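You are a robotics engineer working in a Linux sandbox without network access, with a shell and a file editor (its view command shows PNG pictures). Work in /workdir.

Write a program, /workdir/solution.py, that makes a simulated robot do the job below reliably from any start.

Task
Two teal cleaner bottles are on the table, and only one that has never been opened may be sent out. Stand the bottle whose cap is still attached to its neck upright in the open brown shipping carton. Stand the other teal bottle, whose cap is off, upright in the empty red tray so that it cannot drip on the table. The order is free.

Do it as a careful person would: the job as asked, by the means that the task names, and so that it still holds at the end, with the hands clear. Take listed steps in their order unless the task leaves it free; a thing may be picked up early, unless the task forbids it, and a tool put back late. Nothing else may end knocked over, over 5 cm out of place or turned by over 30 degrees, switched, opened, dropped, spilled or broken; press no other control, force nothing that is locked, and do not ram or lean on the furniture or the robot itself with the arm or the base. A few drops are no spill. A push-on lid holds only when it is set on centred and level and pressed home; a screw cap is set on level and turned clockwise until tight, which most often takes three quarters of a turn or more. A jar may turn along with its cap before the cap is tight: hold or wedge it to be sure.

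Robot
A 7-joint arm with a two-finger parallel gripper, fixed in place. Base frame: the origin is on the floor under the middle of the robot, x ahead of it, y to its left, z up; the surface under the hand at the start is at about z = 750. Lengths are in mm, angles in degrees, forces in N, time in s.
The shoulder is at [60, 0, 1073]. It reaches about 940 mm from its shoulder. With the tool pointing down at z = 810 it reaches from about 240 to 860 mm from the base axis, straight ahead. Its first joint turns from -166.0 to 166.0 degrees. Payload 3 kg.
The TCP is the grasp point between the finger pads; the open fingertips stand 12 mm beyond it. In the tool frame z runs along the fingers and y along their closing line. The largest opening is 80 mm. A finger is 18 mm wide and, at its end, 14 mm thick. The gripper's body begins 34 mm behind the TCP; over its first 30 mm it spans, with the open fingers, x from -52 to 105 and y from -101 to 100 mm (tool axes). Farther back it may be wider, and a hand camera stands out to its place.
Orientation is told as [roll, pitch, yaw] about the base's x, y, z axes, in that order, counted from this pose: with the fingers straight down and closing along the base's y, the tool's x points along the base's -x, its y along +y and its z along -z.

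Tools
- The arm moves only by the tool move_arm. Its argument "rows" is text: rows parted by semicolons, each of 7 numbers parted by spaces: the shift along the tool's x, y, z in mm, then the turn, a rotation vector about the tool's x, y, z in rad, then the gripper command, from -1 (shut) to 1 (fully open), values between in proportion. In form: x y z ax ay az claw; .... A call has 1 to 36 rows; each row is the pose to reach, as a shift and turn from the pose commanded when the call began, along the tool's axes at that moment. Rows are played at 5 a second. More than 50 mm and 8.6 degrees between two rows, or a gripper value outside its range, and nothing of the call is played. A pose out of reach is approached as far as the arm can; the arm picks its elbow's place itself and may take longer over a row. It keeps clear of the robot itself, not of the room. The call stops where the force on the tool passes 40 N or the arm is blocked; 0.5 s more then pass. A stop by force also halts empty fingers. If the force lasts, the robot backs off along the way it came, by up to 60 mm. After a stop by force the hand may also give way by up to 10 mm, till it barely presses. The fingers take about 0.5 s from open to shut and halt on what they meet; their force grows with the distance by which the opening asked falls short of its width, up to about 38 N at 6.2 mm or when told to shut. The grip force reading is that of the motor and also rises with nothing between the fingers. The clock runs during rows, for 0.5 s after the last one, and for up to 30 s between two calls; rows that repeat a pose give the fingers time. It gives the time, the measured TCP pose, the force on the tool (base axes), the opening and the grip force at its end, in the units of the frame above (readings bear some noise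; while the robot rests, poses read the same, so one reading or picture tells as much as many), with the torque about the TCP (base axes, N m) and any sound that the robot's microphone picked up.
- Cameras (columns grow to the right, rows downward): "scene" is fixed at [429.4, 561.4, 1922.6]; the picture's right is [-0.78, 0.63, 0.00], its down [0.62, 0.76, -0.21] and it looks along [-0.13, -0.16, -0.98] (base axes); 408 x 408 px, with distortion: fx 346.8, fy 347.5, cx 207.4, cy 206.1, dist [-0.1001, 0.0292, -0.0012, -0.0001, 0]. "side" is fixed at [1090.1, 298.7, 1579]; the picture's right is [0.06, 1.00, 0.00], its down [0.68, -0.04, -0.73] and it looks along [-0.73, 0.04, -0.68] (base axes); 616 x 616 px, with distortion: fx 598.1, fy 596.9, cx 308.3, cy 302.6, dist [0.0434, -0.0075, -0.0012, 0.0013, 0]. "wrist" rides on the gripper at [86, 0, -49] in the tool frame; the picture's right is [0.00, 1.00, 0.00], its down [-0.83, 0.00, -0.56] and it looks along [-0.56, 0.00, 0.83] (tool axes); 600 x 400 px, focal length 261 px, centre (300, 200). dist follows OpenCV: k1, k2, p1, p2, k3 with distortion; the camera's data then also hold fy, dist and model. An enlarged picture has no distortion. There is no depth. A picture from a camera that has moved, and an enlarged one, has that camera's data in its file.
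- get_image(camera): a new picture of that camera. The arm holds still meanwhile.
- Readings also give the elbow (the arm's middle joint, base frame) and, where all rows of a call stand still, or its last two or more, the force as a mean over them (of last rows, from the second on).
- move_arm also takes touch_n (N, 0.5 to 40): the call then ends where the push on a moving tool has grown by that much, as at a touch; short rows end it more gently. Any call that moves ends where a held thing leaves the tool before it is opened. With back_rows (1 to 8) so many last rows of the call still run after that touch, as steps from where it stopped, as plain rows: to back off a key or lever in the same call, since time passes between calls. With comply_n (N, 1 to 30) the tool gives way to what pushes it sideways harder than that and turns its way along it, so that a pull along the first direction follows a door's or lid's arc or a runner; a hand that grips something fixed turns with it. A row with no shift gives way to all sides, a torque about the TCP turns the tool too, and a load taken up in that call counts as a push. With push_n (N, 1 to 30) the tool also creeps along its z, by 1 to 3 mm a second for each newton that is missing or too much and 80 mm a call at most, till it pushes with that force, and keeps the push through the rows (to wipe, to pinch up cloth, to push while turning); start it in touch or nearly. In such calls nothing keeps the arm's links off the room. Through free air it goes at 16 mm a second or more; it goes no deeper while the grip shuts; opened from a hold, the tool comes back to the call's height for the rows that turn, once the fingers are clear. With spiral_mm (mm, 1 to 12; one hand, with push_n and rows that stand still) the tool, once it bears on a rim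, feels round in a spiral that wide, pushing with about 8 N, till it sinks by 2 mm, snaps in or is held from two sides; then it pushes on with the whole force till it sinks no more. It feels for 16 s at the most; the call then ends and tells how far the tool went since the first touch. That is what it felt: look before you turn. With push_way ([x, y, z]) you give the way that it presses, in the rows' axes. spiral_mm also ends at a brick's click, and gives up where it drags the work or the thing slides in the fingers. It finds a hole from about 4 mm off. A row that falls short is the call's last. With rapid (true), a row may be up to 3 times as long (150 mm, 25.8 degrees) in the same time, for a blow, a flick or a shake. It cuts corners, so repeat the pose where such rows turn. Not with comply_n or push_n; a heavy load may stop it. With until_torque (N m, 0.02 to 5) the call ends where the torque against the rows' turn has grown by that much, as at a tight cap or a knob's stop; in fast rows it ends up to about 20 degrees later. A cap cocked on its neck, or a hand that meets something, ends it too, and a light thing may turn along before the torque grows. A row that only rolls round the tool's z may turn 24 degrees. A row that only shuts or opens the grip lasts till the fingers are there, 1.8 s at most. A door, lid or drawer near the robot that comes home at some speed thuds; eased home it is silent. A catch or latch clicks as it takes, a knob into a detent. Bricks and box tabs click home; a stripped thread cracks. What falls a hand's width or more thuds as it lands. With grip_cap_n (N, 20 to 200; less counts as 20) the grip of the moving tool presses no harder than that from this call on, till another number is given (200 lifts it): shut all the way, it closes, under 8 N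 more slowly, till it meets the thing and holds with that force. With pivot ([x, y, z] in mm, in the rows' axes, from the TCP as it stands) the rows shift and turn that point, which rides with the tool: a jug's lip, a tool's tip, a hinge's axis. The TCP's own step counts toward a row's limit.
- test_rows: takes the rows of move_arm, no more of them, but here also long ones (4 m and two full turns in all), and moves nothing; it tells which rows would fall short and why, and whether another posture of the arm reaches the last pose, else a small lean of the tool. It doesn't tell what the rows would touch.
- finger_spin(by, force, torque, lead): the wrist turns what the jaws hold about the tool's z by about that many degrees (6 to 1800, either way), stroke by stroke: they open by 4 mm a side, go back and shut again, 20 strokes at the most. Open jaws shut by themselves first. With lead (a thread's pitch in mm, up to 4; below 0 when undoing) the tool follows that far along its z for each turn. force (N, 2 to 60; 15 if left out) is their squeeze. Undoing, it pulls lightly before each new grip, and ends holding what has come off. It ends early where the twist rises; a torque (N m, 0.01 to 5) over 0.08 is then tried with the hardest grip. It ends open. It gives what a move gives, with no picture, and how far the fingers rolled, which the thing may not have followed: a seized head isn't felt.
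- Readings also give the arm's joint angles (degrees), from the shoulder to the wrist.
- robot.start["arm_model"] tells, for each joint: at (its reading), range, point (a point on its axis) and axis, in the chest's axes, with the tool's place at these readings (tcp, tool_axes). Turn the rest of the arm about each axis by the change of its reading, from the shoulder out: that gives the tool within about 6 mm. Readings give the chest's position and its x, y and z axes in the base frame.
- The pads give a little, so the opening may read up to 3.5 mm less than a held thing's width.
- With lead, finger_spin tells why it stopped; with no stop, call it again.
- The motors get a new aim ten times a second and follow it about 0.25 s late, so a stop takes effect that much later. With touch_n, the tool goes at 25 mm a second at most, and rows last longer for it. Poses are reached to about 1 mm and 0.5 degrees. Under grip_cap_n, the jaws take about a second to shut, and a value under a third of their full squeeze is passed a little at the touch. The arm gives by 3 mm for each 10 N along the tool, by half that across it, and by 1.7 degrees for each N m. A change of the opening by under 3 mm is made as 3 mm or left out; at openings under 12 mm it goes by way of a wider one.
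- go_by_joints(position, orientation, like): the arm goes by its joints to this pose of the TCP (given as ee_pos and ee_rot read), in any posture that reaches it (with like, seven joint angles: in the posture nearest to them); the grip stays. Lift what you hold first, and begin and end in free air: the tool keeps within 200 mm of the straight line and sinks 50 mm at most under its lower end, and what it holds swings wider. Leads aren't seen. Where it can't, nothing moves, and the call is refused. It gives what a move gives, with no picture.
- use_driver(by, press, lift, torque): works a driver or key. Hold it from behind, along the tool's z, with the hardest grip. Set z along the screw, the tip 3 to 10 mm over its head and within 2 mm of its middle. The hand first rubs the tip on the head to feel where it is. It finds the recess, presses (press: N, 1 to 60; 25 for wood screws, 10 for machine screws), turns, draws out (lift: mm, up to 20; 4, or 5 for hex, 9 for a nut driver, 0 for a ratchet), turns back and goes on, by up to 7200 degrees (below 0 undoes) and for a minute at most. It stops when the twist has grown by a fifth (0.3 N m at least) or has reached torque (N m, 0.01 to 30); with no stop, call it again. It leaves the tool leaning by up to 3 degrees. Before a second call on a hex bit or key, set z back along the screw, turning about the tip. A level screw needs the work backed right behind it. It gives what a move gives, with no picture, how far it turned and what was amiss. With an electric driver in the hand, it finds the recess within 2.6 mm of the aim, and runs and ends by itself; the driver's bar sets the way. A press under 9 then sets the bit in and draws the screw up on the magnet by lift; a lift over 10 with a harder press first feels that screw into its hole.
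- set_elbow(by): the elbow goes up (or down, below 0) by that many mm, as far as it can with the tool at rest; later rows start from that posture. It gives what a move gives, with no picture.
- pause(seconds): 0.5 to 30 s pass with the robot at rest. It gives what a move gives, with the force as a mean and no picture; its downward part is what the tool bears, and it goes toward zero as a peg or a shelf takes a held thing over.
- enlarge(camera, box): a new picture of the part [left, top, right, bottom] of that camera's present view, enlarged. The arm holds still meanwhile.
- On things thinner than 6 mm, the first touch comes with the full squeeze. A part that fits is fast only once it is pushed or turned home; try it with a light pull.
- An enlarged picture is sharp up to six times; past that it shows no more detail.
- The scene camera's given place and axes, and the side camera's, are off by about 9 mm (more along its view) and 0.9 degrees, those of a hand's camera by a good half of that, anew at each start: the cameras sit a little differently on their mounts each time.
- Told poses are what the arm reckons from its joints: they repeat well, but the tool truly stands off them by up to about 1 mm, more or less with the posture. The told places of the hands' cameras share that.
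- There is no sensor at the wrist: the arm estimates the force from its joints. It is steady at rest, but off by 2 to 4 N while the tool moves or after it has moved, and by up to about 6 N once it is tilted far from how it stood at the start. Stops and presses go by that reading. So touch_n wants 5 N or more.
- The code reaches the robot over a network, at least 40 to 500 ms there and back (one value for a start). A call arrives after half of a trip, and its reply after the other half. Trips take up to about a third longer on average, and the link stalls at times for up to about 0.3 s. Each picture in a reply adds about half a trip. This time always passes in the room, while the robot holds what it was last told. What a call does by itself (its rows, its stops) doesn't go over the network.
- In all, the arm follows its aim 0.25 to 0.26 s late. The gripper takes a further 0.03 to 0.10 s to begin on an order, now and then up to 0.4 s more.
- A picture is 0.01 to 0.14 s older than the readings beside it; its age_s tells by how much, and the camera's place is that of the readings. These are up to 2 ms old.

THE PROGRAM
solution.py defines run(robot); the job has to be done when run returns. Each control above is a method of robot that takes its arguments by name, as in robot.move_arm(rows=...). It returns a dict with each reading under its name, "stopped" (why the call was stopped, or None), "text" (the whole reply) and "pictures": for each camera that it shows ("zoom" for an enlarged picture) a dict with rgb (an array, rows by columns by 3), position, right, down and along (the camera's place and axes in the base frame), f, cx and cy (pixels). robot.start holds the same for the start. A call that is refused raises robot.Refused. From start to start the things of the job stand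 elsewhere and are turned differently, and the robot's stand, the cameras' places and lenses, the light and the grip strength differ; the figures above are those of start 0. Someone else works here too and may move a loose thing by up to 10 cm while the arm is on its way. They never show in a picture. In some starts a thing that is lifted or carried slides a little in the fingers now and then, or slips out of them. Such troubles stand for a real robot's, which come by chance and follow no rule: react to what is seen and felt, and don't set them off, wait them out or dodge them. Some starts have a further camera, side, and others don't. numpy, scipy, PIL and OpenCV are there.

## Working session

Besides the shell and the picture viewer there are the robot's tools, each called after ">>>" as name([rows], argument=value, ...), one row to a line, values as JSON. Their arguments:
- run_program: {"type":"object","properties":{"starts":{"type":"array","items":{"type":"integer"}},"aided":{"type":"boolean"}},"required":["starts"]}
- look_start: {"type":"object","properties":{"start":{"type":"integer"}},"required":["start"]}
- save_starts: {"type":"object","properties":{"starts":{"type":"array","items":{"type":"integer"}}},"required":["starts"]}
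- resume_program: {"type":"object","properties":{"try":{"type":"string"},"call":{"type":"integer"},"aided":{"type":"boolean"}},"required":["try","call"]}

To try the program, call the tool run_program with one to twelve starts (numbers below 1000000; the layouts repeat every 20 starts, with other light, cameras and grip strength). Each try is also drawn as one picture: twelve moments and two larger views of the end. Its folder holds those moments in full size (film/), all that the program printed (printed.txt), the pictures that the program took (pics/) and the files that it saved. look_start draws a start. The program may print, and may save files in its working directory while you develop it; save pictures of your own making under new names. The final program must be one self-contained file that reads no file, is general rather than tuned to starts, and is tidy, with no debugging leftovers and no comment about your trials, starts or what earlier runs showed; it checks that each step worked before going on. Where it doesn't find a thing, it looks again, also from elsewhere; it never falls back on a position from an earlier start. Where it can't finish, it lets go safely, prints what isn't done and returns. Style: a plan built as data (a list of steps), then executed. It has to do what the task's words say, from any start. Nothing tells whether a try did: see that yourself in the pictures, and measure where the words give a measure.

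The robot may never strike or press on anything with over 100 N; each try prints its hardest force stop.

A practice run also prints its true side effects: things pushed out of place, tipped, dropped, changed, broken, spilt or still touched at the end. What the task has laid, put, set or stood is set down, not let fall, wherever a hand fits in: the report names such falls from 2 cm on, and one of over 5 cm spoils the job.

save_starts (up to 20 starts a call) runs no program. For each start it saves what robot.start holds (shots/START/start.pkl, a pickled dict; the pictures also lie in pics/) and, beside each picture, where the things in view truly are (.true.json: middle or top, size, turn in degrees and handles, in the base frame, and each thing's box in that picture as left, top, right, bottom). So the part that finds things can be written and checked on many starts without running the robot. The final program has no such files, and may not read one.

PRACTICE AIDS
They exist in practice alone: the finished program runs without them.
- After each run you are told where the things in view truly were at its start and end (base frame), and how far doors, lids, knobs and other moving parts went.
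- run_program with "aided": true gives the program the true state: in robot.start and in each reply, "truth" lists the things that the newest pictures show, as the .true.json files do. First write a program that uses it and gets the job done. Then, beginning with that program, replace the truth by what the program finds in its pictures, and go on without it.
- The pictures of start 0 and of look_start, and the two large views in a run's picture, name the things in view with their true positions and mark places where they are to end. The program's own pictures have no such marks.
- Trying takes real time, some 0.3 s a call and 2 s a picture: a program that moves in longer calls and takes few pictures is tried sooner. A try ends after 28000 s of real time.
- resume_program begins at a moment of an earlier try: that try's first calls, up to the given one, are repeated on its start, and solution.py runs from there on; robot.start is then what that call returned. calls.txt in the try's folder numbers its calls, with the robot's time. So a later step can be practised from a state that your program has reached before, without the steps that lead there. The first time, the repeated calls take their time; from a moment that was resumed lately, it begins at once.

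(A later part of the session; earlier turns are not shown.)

```bash
cd /workdir; grep -v "^brown\|^red" runs/053_start5/log.txt | cut -c1-200 | sed -n 1,75p; grep "fallen" runs/055_start11/log.txt;  grep -B3 -A3 "40" runs/054_start9/log.txt | grep -B3 -A3 "stopped.*force on the tool \(pass\|reach\|was\)" | cut -c1-200; grep "stopped" runs/054_start9/log.txt | cut -c1-200
```

```text
== survey []
   131.6 [506.2, 339.4, 1050.4, -15.0, -0.1] F [0.4, 1.3, -1.5] w 79.9 2  
   132.9 [506.5, 337.7, 1130.2, -14.8, 0.1] F [-0.1, 0.5, -0.9] w 79.9 3  
   135.4 [303.3, 460.6, 1250.2, -15.3, 34.0] F [1.7, 1.9, -1.1] w 79.9 9  
   137.8 [475.1, 314.3, 1250.2, -15.0, 33.9] F [0.4, 1.6, -1.1] w 79.9 7  
   140.2 [569.1, 110.1, 1250.9, -14.7, 34.1] F [-0.1, 2.0, -1.9] w 79.9 7  
mount [ 5.25   -6.75   -1.5    -0.4875] 0.9648295
capped bottle [540.8  17.6 750. ] -75 0.0 match 2.23 shade nan
capped bottle [544.4  54.  750. ] 73 0.0 match 0.75 shade 0.53
capped bottle [538.4 313.6 750. ] 174 0.0 match 0.34 shade 0.72
open bottle [538.8  15.6 750. ] 96 0.0 match 1.48 shade nan
open bottle [542.   49.6 750. ] 74 0.0 match 0.78 shade 0.40
== locate ['capped bottle', 'brown carton']
   146.6 [525.4, -206.3, 1199.7, -14.8, 22.1] F [1.4, 1.5, -1.1] w 79.9 10  
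   151.4 [306.1, 461.6, 1250.5, -15.1, 34.1] F [0.7, 2.5, -0.8] w 79.9 19  
   153.8 [474.5, 313.2, 1250.4, -14.6, 34.1] F [-0.1, 2.6, -0.7] w 79.9 7  
   156.3 [568.0, 109.3, 1251.1, -15.3, 34.0] F [0.8, 2.8, -0.7] w 79.9 7  
capped bottle [540.8  18.  750. ] -75 0.0 match 2.27 shade nan
capped bottle [544.8  53.6 750. ] 68 0.0 match 0.78 shade 0.58
capped bottle [538.  313.2 750. ] 54 0.0 match 0.31 shade 0.64
fallen [522. -37. 892.] 30 72 1.21
!! the capped bottle has fallen over
== grasp_fallen ['capped bottle', 'brown carton']
fallen grip [ 539.   14.  988. -110.    0.] -0.4 410 [ 510.  -74. 1015.  -86.  -30.]
   163.5 [538.3, 14.9, 1099.6, -109.8, 0.3] F [1.4, 1.1, -1.7] w 79.9 20  
   164.8 [538.3, 13.9, 1168.2, -109.7, -0.3] F [0.6, 0.4, -0.2] w 79.9 3  
fallen [522. -39. 890.] 30 72 1.18
fallen grip [ 538.   13.  986. -110.    0.] -0.4 409 [ 510.  -76. 1013.  -86.  -30.]
   167.0 [538.8, 12.3, 1055.9, -109.4, -0.0] F [-0.1, 0.3, -0.5] w 79.9 4  
fallen [521. -37. 892.] 30 72 0.86
fallen grip [ 537.   14.  987. -110.    0.] -0.4 408 [ 509.  -74. 1014.  -86.  -30.]
   169.4 [538.8, 12.3, 1056.0, -109.5, -0.0] F [-0.1, 0.3, -0.5] w 15.1 3  
   171.9 [537.7, 14.5, 1016.7, -109.7, -0.0] F [0.8, 1.0, 1.5] w 15.1 9  
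   173.4 [537.7, 14.4, 1016.8, -109.7, -0.0] F [0.7, 1.0, 1.5] w 54.0 3  
   175.6 [537.4, 14.3, 987.6, -109.7, -0.0] F [1.1, 0.7, 0.3] w 54.0 7  
   177.3 [537.1, 14.2, 987.7, -109.7, -0.1] F [2.4, 1.0, 0.1] w 38.9 4  
== stand_up ['capped bottle', 'brown carton']
   181.0 [508.6, -73.6, 1013.4, -86.7, -29.7] F [0.6, 0.0, -3.6] w 38.9 15  
   185.0 [508.9, -74.1, 973.9, -86.6, -29.7] F [0.9, 1.9, -1.3] w 38.9 15 stopped in row 15: the force on the tool changed by as much as was ask 
== let_go ['capped bottle', 'brown carton']
   186.7 [509.0, -74.0, 973.9, -86.6, -29.7] F [0.4, 1.6, 0.8] w 43.9 4  ['heard: thud']
   188.0 [509.0, -74.0, 973.9, -86.6, -29.7] F [0.4, 1.7, 0.8] w 79.9 2  
let go [ -1.8  10.1 -11.7] 0.05
   190.3 [505.1, -108.8, 1034.7, -86.4, -29.9] F [0.8, 1.9, -0.8] w 79.9 6  
== locate ['capped bottle', 'brown carton']
   191.6 [505.6, -109.5, 1049.7, -86.4, -20.0] F [0.9, 0.9, -1.2] w 79.9 3  
   193.1 [504.2, -108.5, 1129.6, -86.6, -10.1] F [0.9, 1.4, -1.1] w 79.9 4  
   196.4 [530.0, -201.8, 1200.1, -15.0, 22.1] F [1.0, 1.6, -1.8] w 79.9 13  
   199.7 [470.3, -68.3, 1200.5, -15.0, 22.0] F [1.2, 0.4, 0.4] w 79.9 5  
capped bottle [510.  -65.3 750. ] -84 0.0 match 0.50 shade 1.01
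capped bottle [564.4 -34.8 750. ] 62 0.0 match 0.51 shade 0.95
capped bottle [540.4 139.6 750. ] 118 0.0 match 0.36 shade 0.73
capped bottle [576.  -70.8 750. ] -54 0.0 match 0.33 shade 1.12
capped bottle [608.4  95.2 750. ] -149 0.0 match 0.23 shade 0.70
   202.4 [561.0, 141.0, 1249.2, -14.9, 33.8] F [-1.3, 2.2, -1.5] w 79.9 7  
   204.8 [572.9, -85.3, 1249.5, -15.0, 34.0] F [0.7, 2.1, -2.0] w 79.9 7  
   207.3 [488.7, -294.2, 1250.6, -15.0, 33.9] F [1.5, 2.1, -2.6] w 79.9 7  
capped bottle [557.2 231.6 750. ] 119 0.0 match 0.80 shade 0.83
   211.7 [520.9, 214.8, 1197.5, -14.9, 21.9] F [-0.2, 1.8, -0.5] w 79.9 14  
capped bottle [564.8 254.4 750. ] 148 0.0 match 0.47 shade 1.00
capped bottle [564.8 254.4 750. ] 147 0.0 match 0.47 shade 0.99
capped bottle [576.8 269.2 750. ] 158 0.0 match 0.44 shade 0.73
capped bottle [627.2 212.4 750. ] -10 0.0 match 0.42 shade 0.84
capped bottle [554.8 261.2 750. ] 77 0.0 match 0.39 shade 0.88
capped bottle [591.2  68.4 750. ] 61 0.0 match 0.37 shade 0.90
   215.5 [466.0, -235.3, 1250.0, -14.8, 38.0] F [0.7, 2.6, -3.4] w 79.9 13  
   218.9 [656.8, 72.9, 1250.5, -15.5, 42.0] F [1.3, 1.8, -2.0] w 79.9 11  
   222.3 [497.0, 407.9, 1249.3, -14.7, 42.3] F [1.2, 1.8, -1.0] w 79.9 11  
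   225.3 [141.7, 462.8, 1252.4, -14.9, 37.8] F [1.2, 1.1, -0.8] w 79.9 10  
   228.7 [422.9, 167.8, 1250.4, -14.9, 19.9] F [0.5, 1.6, -0.3] w 79.9 12  
capped bottle [537.2 248.8 750. ] -5 0.0 match 0.44 shade 0.83
capped bottle [591.6 203.2 750. ] -9 0.0 match 0.43 shade 0.80
capped bottle [537.2 249.2 750. ] 33 0.0 match 0.40 shade 0.89
fallen [562.  38. 790.] 92 -64 1.82
!! the capped bottle has fallen over
fallen [494. 407. 785.] 88 -27 1.15
!! the open bottle has fallen over
== grasp_fallen ['open bottle', 'red tray']
fallen grip [ 591.  359.  791. -241.  -20.] -20.4 531 [ 376.  449.  994. -218. -108.]
!! the neck of the fallen open bottle cannot be reached
fallen [494. 408. 787.] 89 -27 1.14
!! the open bottle has fallen over
== grasp_fallen ['open bottle', 'red tray']
fallen grip [ 590.  359.  792. -241.  -20.] -20.6 531 [ 388.  474.  998. -216. -109.]
!! the neck of the fallen open bottle cannot be reached
fallen [495. 407. 786.] 89 -27 1.14
!! the open bottle has fallen over
== grasp_fallen ['open bottle', 'red tray']
fallen grip [ 591.  359.  791. -241.  -20.] -20.6 532 [ 377.  452.  996. -218. -109.]
!! the neck of the fallen open bottle cannot be reached
   166.8 [484.6, 640.9, 850.1, -21.9, -0.1] F [0.7, -2.0, 2.5] w 15.6 3  
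   169.2 [484.2, 640.9, 811.9, -21.9, -0.1] F [0.5, -1.1, 1.2] w 15.6 9  
   170.6 [484.3, 640.4, 811.8, -21.9, -0.1] F [2.1, -0.5, 0.8] w 49.4 3  
   171.9 [483.1, 639.5, 801.5, -21.9, -0.1] F [2.9, -0.4, 2.0] w 49.4 7 stopped in row 4: the force on the tool passed its limit at 40 N (the  
   173.5 [483.0, 639.8, 802.2, -21.9, -0.1] F [4.5, 0.2, 3.8] w 0.0 4  
!! the fingers did not close on the neck of the open bottle
   175.5 [482.9, 639.8, 801.7, -21.9, -0.2] F [1.8, -0.9, 2.8] w 16.0 6  
   125.2 [558.7, 244.8, 989.3, -14.9, 0.2] F [1.4, 0.4, -1.2] w 39.1 17 stopped in row 14: the force on the tool changed by as much as was ask 
   171.9 [483.1, 639.5, 801.5, -21.9, -0.1] F [2.9, -0.4, 2.0] w 49.4 7 stopped in row 4: the force on the tool passed its limit at 40 N (the  
   235.0 [281.3, 517.5, 983.8, -35.5, 89.1] F [-3.3, -0.2, 1.1] w 33.8 9 stopped in row 6: the force on the tool changed by as much as was aske 
   268.8 [29.6, 763.8, 988.7, -15.2, 9.8] F [1.9, -2.3, 0.7] w 33.8 17 stopped in row 15: the force on the tool changed by as much as was ask 
```

View /workdir/runs/053_start5/film.png

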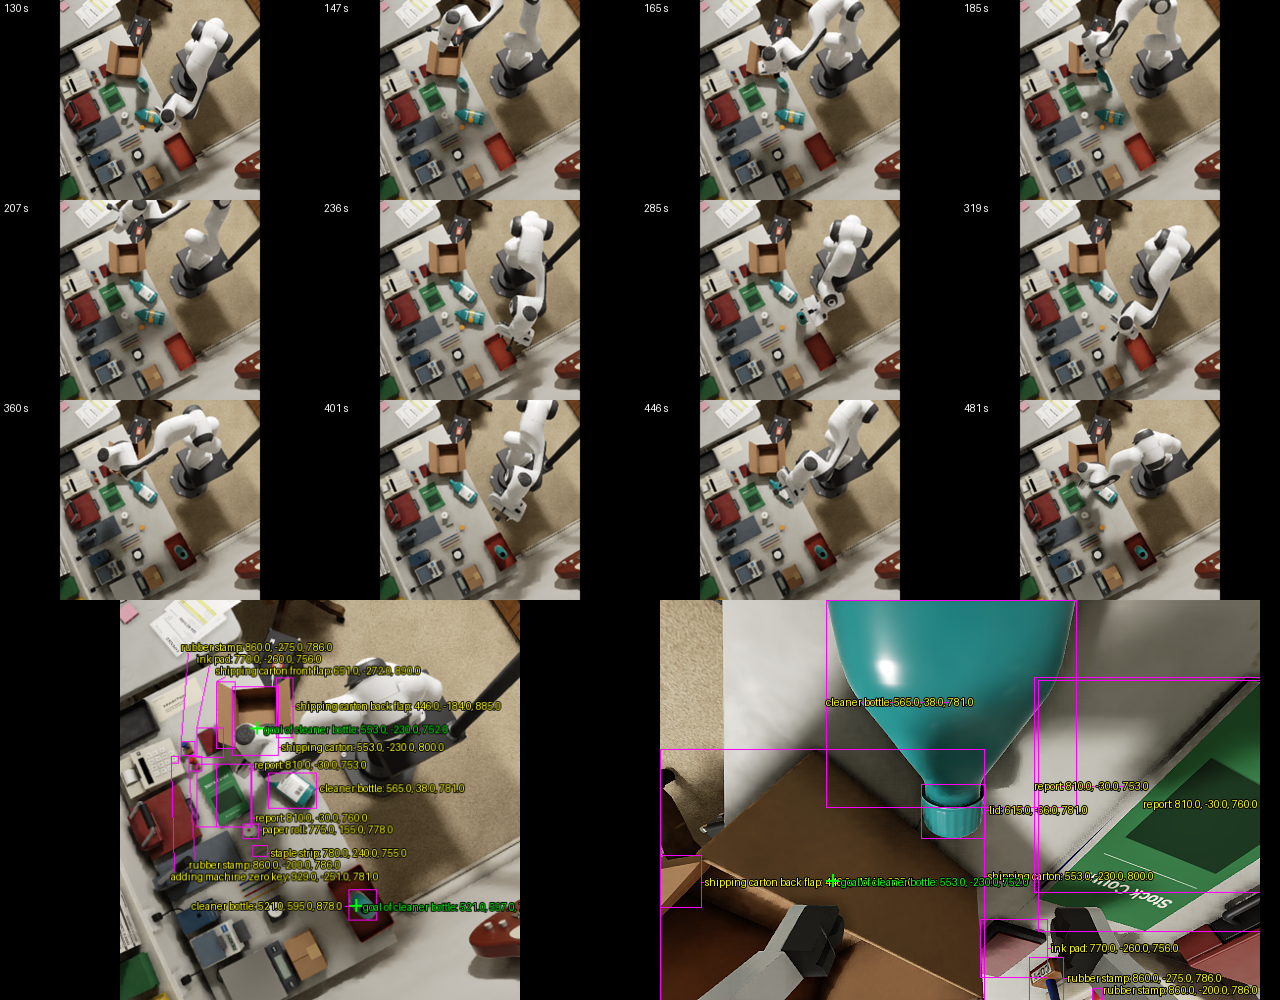

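```bash
cd /workdir/dev; wc -l part1.py part2.py; cat part1.py
```

```text
  488 part1.py
  569 part2.py
 1057 total
"""Stand the capped teal bottle in the brown carton and the open one in the red tray.

The things are found by fitting their shapes to pictures of the hand camera, whose mount is
first measured on the finger pads. Each bottle is taken by its neck, carried low, set down by
touch and checked. Lengths are in mm, angles in degrees, all in the robot's base frame.
"""
from collections import namedtuple

import cv2
import numpy as np
from scipy.spatial.transform import Rotation

TABLE = 750.0
SHOULDER = np.array([60.0, 0.0, 1073.0])
X, Y, UP = np.eye(3)
CELL = 6.0
GRID = np.dstack(np.meshgrid(np.arange(-600, 1100, CELL), np.arange(-1050, 1050, CELL)))
IN_REACH = np.abs(np.linalg.norm(GRID - SHOULDER[:2], axis=2) - 640) < 340

ON_TABLE = np.diag([4.0, 4, 0, 0, 0, 12])[[0, 1, 5]]
FREELY = np.diag([4.0, 4, 4, 3, 3, 8])

Pose = namedtuple("Pose", "origin axes")
Fit = namedtuple("Fit", "pose in_view on_edges in_colour")
LOG = open("log.txt", "w")  #DEV
def note(*a): print(*a, file=LOG, flush=True)  #DEV


class Setback(Exception):
    """A step did not have the effect that it should have."""


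class DeadEnd(Setback):
    """A setback that trying again will hardly cure."""


class Fallen(Setback):
    """A bottle was found lying or leaning."""


# ---------------------------------------------------------------- geometry

def turn(axis, degrees):
    return Rotation.from_rotvec(np.radians(degrees) * np.asarray(axis, float)).as_matrix()


def unit(v):
    return v / (np.linalg.norm(v, axis=-1, keepdims=True) + 1e-9)


def ramp(x, zero, one):
    return np.clip((x - zero) / (one - zero), 0, 1)


def azimuth(v):
    return np.degrees(np.arctan2(v[1], v[0]))


def wrapped(degrees):
    return (degrees + 180) % 360 - 180


def bearing(point):
    return azimuth(point[:2] - SHOULDER[:2])


def radius(point):
    return np.linalg.norm(point[:2] - SHOULDER[:2])


def polar(r, angle, z):
    return np.r_[SHOULDER[:2] + r * turn(UP, angle)[:2, 0], z]


def apart(a, b):
    return np.linalg.norm(a[..., :2] - b[..., :2], axis=-1)


def standing(x, y, yaw):
    return Pose(np.array([x, y, TABLE]), turn(UP, yaw))


def tipped(heading, angle):
    """The pose of a bottle that has tipped this far over its broad side, with its shoulder over the origin."""
    axes = turn(UP, heading - 90) @ turn(X, -angle)
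    return Pose(np.r_[-180 * axes[:2, 2], TABLE + 30 * np.sin(np.radians(angle))], axes)


def to_base(pose, points):
    return pose.origin + points @ pose.axes.T


def to_local(pose, points):
    return (points - pose.origin) @ pose.axes


def lean(pose):
    return np.degrees(np.arccos(np.clip(pose.axes[2, 2], -1, 1)))


def nudged(pose, change, about):
    """The pose turned about one of its own points by change[3:], then shifted by change[:3]."""
    axes = turn(change[3:], 1) @ pose.axes
    return Pose(to_base(pose, about) + change[:3] - axes @ about, axes)


def along_lines(polylines, spacing):
    """Evenly spaced points on these polylines, and the direction of the line at each."""
    points, tangents = [], []
    for corners in map(np.array, polylines):
        for a, b in zip(corners[:-1], corners[1:]):
            n = max(2, int(np.linalg.norm(b - a) / spacing))
            points.append(a + np.outer(np.arange(n) + 0.5, b - a) / n)
            tangents.append(np.tile(unit(b - a), (n, 1)))
    return np.vstack(points), np.vstack(tangents)


def lattice(*ranges):
    return np.stack(np.meshgrid(*ranges, indexing="ij"), -1).reshape(-1, len(ranges)).astype(float)


def climb(score, x, steps, levels):
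    """Pattern search for the highest score; each row of steps is one way to vary x."""
    x, steps = np.array(x, float), np.array(steps, float)
    steps = np.diag(steps) if steps.ndim == 1 else steps
    best = score(x)
    for _ in range(levels):
        for _ in range(15):
            before = x
            for step in steps:
                for trial in (x + step, x - step):
                    value = score(trial)
                    if value > best:
                        x, best = trial, value
                        break
            if x is before:
                break
            value = score(2 * x - before)
            if value > best:
                x, best = 2 * x - before, value
        steps = steps / 2
    return x, best


# ---------------------------------------------------------------- pictures

def blur(image, sigma):
    return cv2.GaussianBlur(image, (0, 0), sigma)


def read(image, uv):
    """The image's values at these pixel positions; zero outside of it."""
    where = np.clip(uv, -99, 9999).astype(np.float32).reshape(-1, uv.shape[-2], 2) - 0.5
    return cv2.remap(image, where, None, cv2.INTER_LINEAR).reshape(uv.shape[:-1] + image.shape[2:])


def doubled(way):
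    """Code for the direction of a line, to be multiplied with an edge map."""
    x, y = way[..., 0], way[..., 1]
    return np.stack([y * y - x * x, -2 * x * y], -1)


def edge_map(rgb):
    """Strength and direction of the edges, evened out for the local contrast."""
    dx, dy = (cv2.Sobel(rgb, cv2.CV_32F, *order, scale=1 / 8) for order in ((1, 0), (0, 1)))
    xx, yy, xy = (dx * dx).sum(2), (dy * dy).sum(2), (dx * dy).sum(2)
    size = np.sqrt(xx + yy) + 1e-3
    return np.dstack([xx - yy, 2 * xy]) / (size * (2 * blur(size, 3) + 5))[..., None]


class View:
    """One picture with its camera, split into layers of colours and edges."""

    def __init__(self, picture, on_hand, mount=np.zeros(4)):
        self.picture = picture
        rgb = blur(picture["rgb"].astype(np.float32), 0.6)
        r, g, b = cv2.split(rgb)
        hue, saturation, value = cv2.split(cv2.cvtColor(rgb, cv2.COLOR_RGB2HSV))
        hue = (hue + 90) % 360 - 90
        cyan = np.minimum(g, b) - r - 0.8 * np.maximum(b - g, 0) - 0.35 * np.maximum(g - b, 0)
        seen = np.pad(np.ones_like(value[4:-4, 4:-4]), 4)
        if on_hand:
            seen[260:, :230] = seen[260:, -230:] = 0
        self.layers = {
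            "rgb": rgb,
            "value": value,
            "seen": seen,
            "edges": edge_map(rgb),
            "teal": ramp(cyan / (g + 12), 0.12, 0.32),
            "red": ramp(hue, -2, 4) * ramp(hue, 21, 15) * ramp(saturation, 0.45, 0.6),
            "brown": ramp(hue, 13, 19) * ramp(hue, 44, 36) * ramp(saturation, 0.2, 0.33),
            "bare": ramp(saturation, 0.32, 0.22) * ramp(value, 40, 70),
        }
        self.blurred = {}
        self.remount(mount)

    def remount(self, mount):
        """Correct the camera's told place by a shift in its own axes and a roll."""
        told = np.array([self.picture[key] for key in ("right", "down", "along")], float).T
        self.camera = Pose(self.picture["position"] + told @ mount[:3], told @ turn(UP, mount[3]))

    def project(self, points):
        lens = self.picture
        local = to_local(self.camera, points)
        depth = np.maximum(local[..., 2], 1)
        x, y = local[..., 0] / depth, local[..., 1] / depth
        if "dist" in lens:
            k1, k2, p1, p2, k3 = lens["dist"]
            rr = np.minimum(x * x + y * y, 1)
            k = 1 + rr * (k1 + rr * (k2 + rr * k3))
            x, y = (x * k + 2 * p1 * x * y + p2 * (rr + 2 * x * x),
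                    y * k + 2 * p2 * x * y + p1 * (rr + 2 * y * y))
        return np.stack([lens["f"] * x + lens["cx"], lens.get("fy", lens["f"]) * y + lens["cy"]], -1)

    def layer(self, name, sigma=0):
        if not sigma:
            return self.layers[name]
        if (name, sigma) not in self.blurred:
            self.blurred[name, sigma] = blur(self.layers[name], sigma)
        return self.blurred[name, sigma]

    def at(self, name, points, sigma=0):
        return read(self.layer(name, sigma), self.project(points))

    def hide(self, points):
        """From now on, leave out the part of the picture that these points span."""
        outline = cv2.convexHull(self.project(points).astype(np.int32))
        for name in ("seen", "teal", "edges"):
            cv2.fillConvexPoly(self.layers[name], outline, 0)
        self.blurred = {}

    def unhidden(self, points):
        return self.at("seen", points) * (1 - self.at("teal", points))

    def edges_along(self, points, tangents, sigma):
        uv = self.project(points)
        way = unit(self.project(points + tangents) - uv)
        return (read(self.layer("edges", sigma), uv) * doubled(way)).sum(-1)


def from_above(views, name, z):
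    """Map of a layer on the level plane at z: the mean over the views that show each cell."""
    points = np.dstack([GRID, np.full(GRID.shape[:2], z)])
    total, count = 0, 0
    for view in views:
        seen = view.at("seen", points)[..., None]
        found = edge_map(view.at("rgb", points)) if name == "edges" else view.at(name, points)[..., None]
        total, count = total + seen * found, count + seen
    return np.squeeze(total / np.maximum(count, 1))


def cell_of(points):
    return (points[..., :2] - GRID[0, 0]) / CELL + 0.5


def correlate(image, offsets, weights):
    """For each cell of a map, the weighted mean of its values at these offsets (mm)."""
    cells = np.round(offsets[:, :2] / CELL).astype(int)
    half = np.abs(cells).max()
    kernel = np.zeros((2 * half + 1, 2 * half + 1), np.float32)
    np.add.at(kernel, (cells[:, 1] + half, cells[:, 0] + half), weights / len(cells))
    return cv2.filter2D(image, -1, kernel, borderType=cv2.BORDER_CONSTANT)


def measure_mount(views, hand):
    """How the hand camera sits, from the outline of the open jaws' black pads.

    hand is the hand's pose in the last view. Returns the mount and the contrast along the outline.
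    """
    pad = [(9.1, 42, 8), (9.1, 49.5, 8), (10, 49, -7), (-8.6, 48.8, -7), (-8.6, 43, -7)]
    points, tangents = along_lines([pad, [(x, -y, z) for x, y, z in pad[::-1]]], 1.5)
    points, tangents = to_base(hand, points), tangents @ hand.axes.T
    shade = np.mean([np.log((np.minimum(view.layer("value"), 130) + 20) / 150) for view in views], 0)
    view = views[-1]

    def contrast(image, shifted, gap):
        uv = view.project(shifted)
        out = unit(view.project(shifted + tangents) - uv)[..., ::-1] * [gap, -gap]
        return (read(image, uv + out) - read(image, uv - out)).mean(-1)

    def score(mount):
        view.remount(mount)
        return contrast(shade, points, 2)

    view.remount(np.zeros(4))
    shifts = lattice(np.arange(-21, 22, 1.5), np.arange(-21, 22, 1.5), np.arange(-30, 31, 2))
    coarse = contrast(blur(shade, 2), points - (shifts @ view.camera.axes.T)[:, None], 4)
    shade = blur(shade, 1)
    return climb(score, np.r_[shifts[coarse.argmax()], 0], [1, 1, 1, 0.3], 4)


# ---------------------------------------------------------------- the things

class Container:
    """An open box of one colour, known by its half length and width, its height and its flaps."""

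    def __init__(self, name, colour, length, width, height, flap=None):
        self.name, self.colour, self.height = name, colour, height
        self.least_on_edges = 0.35 if flap else 0.43  # a flap may stand at another angle
        self.inside = np.array([length - 5, width - 5])
        corners = np.array([(1, 1), (-1, 1), (-1, -1), (1, -1), (1, 1)]) * [length, width]
        edges = [np.c_[corners, np.full(5, height)]]
        self.level_edges = {height: along_lines(edges, CELL)}
        walls = [np.c_[corners, np.full(5, z)] for z in np.linspace(10, height, 4)]
        for side in (1, -1) if flap else ():
            hinge = np.array([(-length, side * width, height), (length, side * width, height)])
            out = np.array([0, side * flap[0], flap[1]])
            edges.append([hinge[0], hinge[0] + out, hinge[1] + out, hinge[1]])
            walls += [hinge + share * out for share in (0.25, 0.5, 0.75, 1)]
        if flap:
            self.level_edges[height + flap[1]] = along_lines([edge[1:3] for edge in edges[1:]], CELL)
        self.edges = along_lines(edges, 8)
        self.walls = along_lines(walls, 10)[0]
        self.opening = lattice(np.linspace(-1, 1, 11), np.linspace(-1, 1, 7), [1]) * np.r_[self.inside - 6, height]

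    def search(self, views):
        """The likeliest pose anywhere in reach."""
        colour = from_above(views, self.colour, TABLE + self.height)
        maps = {z: cv2.split(blur(from_above(views, "edges", TABLE + z), 1)) for z in self.level_edges}
        found = []
        for yaw in range(0, 180, 4):
            back = turn(UP, -yaw)
            score = 0
            for z, (points, tangents) in self.level_edges.items():
                for image, weights in zip(maps[z], doubled(tangents @ back).T):
                    score = score + correlate(image, points @ back, weights)
            score = (score + 0.2) * correlate(colour, self.opening @ back, 1.0) * IN_REACH
            found.append((score.max(), *GRID.reshape(-1, 2)[score.argmax()], yaw))
        return standing(*max(found)[1:]) if max(found)[0] > 0.1 else None

    def fit(self, views, lead):
        """The best pose near the lead, with the shares of it that are in view, on edges and in colour."""
        def score(x, sigma):
            trial = standing(*x)
            points, tangents = to_base(trial, self.edges[0]), self.edges[1] @ trial.axes.T
            return sum(weight @ view.edges_along(points, tangents, sigma) for weight, view in zip(free, views))

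        free = [view.unhidden(to_base(lead, self.edges[0])) for view in views]
        x = np.r_[lead.origin[:2], azimuth(lead.axes[:, 0])]
        x, _ = climb(lambda x: score(x, 2.5), x, [3, 3, 1.5], 1)
        x, total = climb(lambda x: score(x, 1), x, [1.5, 1.5, 0.8], 2)
        opening = to_base(standing(*x), self.opening)
        shown = [view.unhidden(opening) for view in views]
        coloured = sum(weight @ view.at(self.colour, opening) for weight, view in zip(shown, views))
        note(self.name, np.round(x), np.round((np.max(free, 0).mean(), total / (np.sum(free) + 1), coloured / (np.sum(shown) + 1)), 2))  #DEV
        return Fit(standing(*x), np.max(free, 0).mean(), total / (np.sum(free) + 1), coloured / (np.sum(shown) + 1))

    def confirm(self, views, lead):
        """The best pose near the lead, or None if the views don't bear it out."""
        fit = self.fit(views, lead)
        good = fit.in_view > 0.5 and fit.on_edges > self.least_on_edges and fit.in_colour > 0.7
        return fit.pose if good else None

    def room(self, pose, points):
        """The least level distance from these points to the walls; negative if one is outside."""
        return (self.inside - np.abs(to_local(pose, points)[..., :2])).min()


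class Bottle:
    """A bottle made of rings: height, the two half widths, and how square the ring is."""

    BODY = [(0, 47, 28, 2.6), (10, 49.5, 30.2, 2.6), (45, 49.5, 30.2, 2.6), (80, 49.5, 30.2, 2.6),
            (115, 49.5, 30.2, 2.6), (150, 49.5, 30.2, 2.6), (161, 48.8, 29.9, 2.6), (172, 46, 28.6, 2.5),
            (185, 38, 25.4, 2.4), (200, 28.6, 22.3, 2.2), (212, 23, 20, 2), (224, 18.3, 18, 2)]

    def __init__(self, name, capped, top_rings):
        self.name, self.capped = name, capped
        z, a, b, n = np.array(self.BODY + [(z, r, r, 2) for z, r in top_rings]).T[..., None]
        angles = np.radians(np.arange(0, 360, 10))
        c, s = np.cos(angles), np.sin(angles)
        scale = (np.abs(c) ** n + np.abs(s) ** n) ** (-1 / n)
        self.rings = np.dstack([a * scale * c, b * scale * s, z + 0 * angles])
        self.around = (np.roll(self.rings, -1, 1) - np.roll(self.rings, 1, 1)) / 2
        self.normals = unit(np.cross(self.around, np.gradient(self.rings, axis=0)))
        self.top, self.neck_width = z[-1, 0], 2 * a[-2, 0]
        self.walls = np.vstack([self.rings[:, ::2].reshape(-1, 3), self.rings[-1, ::2] + (251 - self.top) * UP])
        self.core = (self.rings[4::2, ::6] * [0.55, 0.8, 1]).reshape(-1, 3)

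    def outline(self, eye):
        """Points where lines of sight from the eye graze the surface, with their normals."""
        both = np.dstack([self.rings, self.normals])
        facing = ((eye - self.rings) * self.normals).sum(2)
        found = []
        for a, b, p, q in ((facing, np.roll(facing, 1, 1), both, np.roll(both, 1, 1)),
                           (facing[1:], facing[:-1], both[1:], both[:-1])):
            cut = a * b < 0
            found.append(p[cut] + (q[cut] - p[cut]) * (a[cut] / (a[cut] - b[cut]))[:, None])
        return np.hsplit(np.vstack(found), 2)

    def match(self, views, pose, sigma):
        """How well the outline and the top rim lie on teal-backed edges."""
        total, count = 0, 0
        for view in views:
            points, normals = self.outline(to_local(pose, view.camera.origin))
            if not len(points):
                continue
            uv = view.project(to_base(pose, points))
            out = unit(view.project(to_base(pose, points + normals)) - uv)
            teal, gap = view.layer("teal", sigma), (2 + sigma) * out
            step = read(teal, uv - gap) - read(teal, uv + gap)
            edge = -(read(view.layer("edges", sigma), uv) * doubled(out)).sum(1)
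            rim = view.edges_along(to_base(pose, self.rings[-1]), unit(self.around[-1]) @ pose.axes.T, sigma)
            total += (edge + 0.5 * step).mean() + rim.mean()
            count += read(view.layer("seen"), uv).mean()
        return total / max(count, 1)

    def refine(self, views, pose, ways, about=120 * UP):
        """The best pose that these ways of moving reach from this one, and its match."""
        change = np.zeros(6)
        for sigma, size, levels in ((3, 1, 2), (1, 0.4, 3)):
            change, value = climb(lambda c: self.match(views, nudged(pose, c, about), sigma),
                                  change, size * ways, levels)
        return nudged(pose, change, about), value

    def best_fit(self, views, starts, ways, about=120 * UP):
        return max((self.refine(views, start, ways, about) for start in starts), key=lambda fit: fit[1])

    def filled(self, views, points):
        """The share of these points that the views show as teal."""
        seen = sum(view.at("seen", points).mean(-1) for view in views)
        teal = sum((view.at("seen", points) * view.at("teal", points, 1)).mean(-1) for view in views)
        return teal / np.maximum(seen, 0.8)

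    def mouth_shade(self, views, pose):
        """Brightness of the top over that of the shoulder: an open mouth is dark."""
        top = to_base(pose, self.rings[-1] * [0.6, 0.6, 1])
        shoulder = to_base(pose, self.rings[9])
        ratios = [np.median(view.at("value", top)) / (np.percentile(view.at("value", shoulder), 70) + 1)
                  for view in views if view.at("seen", top).min() > 0.5]
        return np.median(ratios) if ratios else np.nan

    def is_it(self, views, pose, value):
        """Whether this fit is good, and the top is what this bottle's top should be."""
        shade = self.mouth_shade(views, pose)
        note(self.name, np.round(pose.origin, 1), round(azimuth(pose.axes[:, 0])), round(lean(pose), 1), "match %.2f shade %.2f" % (value, shade))  #DEV
        return value > 0.78 and (shade > 0.62 if self.capped else shade < 0.7)

    def search(self, views):
        """Where this bottle stands upright in the views, or None."""
        spots = GRID[IN_REACH & (from_above(views, "teal", TABLE + 190) > 0.3)][:30000]
        if not len(spots):
            return None
        fill = self.filled(views, np.c_[spots, np.full(len(spots), TABLE)][:, None] + self.core)
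        fits = []
        while len(fits) < 10 and fill.max() > 0.55:
            spot = spots[fill.argmax()]
            fill[apart(spots, spot) < 18] = 0
            rough = [climb(lambda x: self.match(views, standing(*x), 4), [*spot, yaw], [6, 6, 20], 1)
                     for yaw in (0, 60, 120)]
            fits.append(self.refine(views, standing(*max(rough, key=lambda fit: fit[1])[0]), ON_TABLE))
            fill[apart(spots, fits[-1][0].origin) < 30] = 0
        fits.sort(key=lambda fit: -fit[1])
        return next((pose for pose, value in fits if self.is_it(views, pose, value)), None)

    def fallen_leads(self, views):
        """The likeliest poses in which a bottle may lie or lean in the views."""
        teal = np.maximum(from_above(views, "teal", TABLE + 50), from_above(views, "teal", TABLE + 150))
        spots = GRID[::2, ::2][(teal > 0.2)[::2, ::2]][:10000]
        if not len(spots):
            return []
        shifts, leads = np.c_[spots, np.zeros(len(spots))], []
        unlabelled = (self.rings[[1, 6, 8, 9, 10, -2], ::6] * [0.8, 0.8, 1]).reshape(-1, 3)
        for heading, angle in lattice(np.arange(0, 360, 12), [30, 50, 70, 88]):
            pose = tipped(heading, angle)
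            fill = self.filled(views, shifts[:, None] + to_base(pose, unlabelled))
            for shift in shifts[np.argsort(-fill)[:3]]:
                leads.append(Pose(pose.origin + shift, pose.axes))
        return sorted(leads, key=lambda lead: -self.match(views, lead, 4))[:8]

    def confirm_fallen(self, views, leads):
        """The best pose near these leads, or None unless the views show a bottle lying or leaning there."""
        if not leads:
            return None
        pose, value = self.best_fit(views, leads, FREELY)
        note("fallen", np.round(to_base(pose, 124 * UP)), round(lean(pose)), round(azimuth(pose.axes[:, 2])), round(value, 2))  #DEV
        sunk = max(TABLE - to_base(pose, self.rings)[..., 2].min(), 0)
        return Pose(pose.origin + sunk * UP, pose.axes) if value > 0.7 and lean(pose) > 8 else None

    def confirm(self, views, pose):
        """The best upright pose near this one, or None if the views don't bear it out."""
        pose, value = self.refine(views, standing(*pose.origin[:2], azimuth(pose.axes[:, 0])), ON_TABLE)
        return pose if self.is_it(views, pose, value) else None


CARTON = Container("brown carton", "brown", 119, 89, 100, flap=(38, 81))
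TRAY = Container("red tray", "red", 130, 75, 50)
CAPPED = Bottle("capped bottle", True, [(228, 17.5), (229, 19.2), (236, 19.2), (243, 19.2), (250, 19.1), (252, 18.3)])
OPEN = Bottle("open bottle", False, [(230, 17), (235, 16.9)])
```

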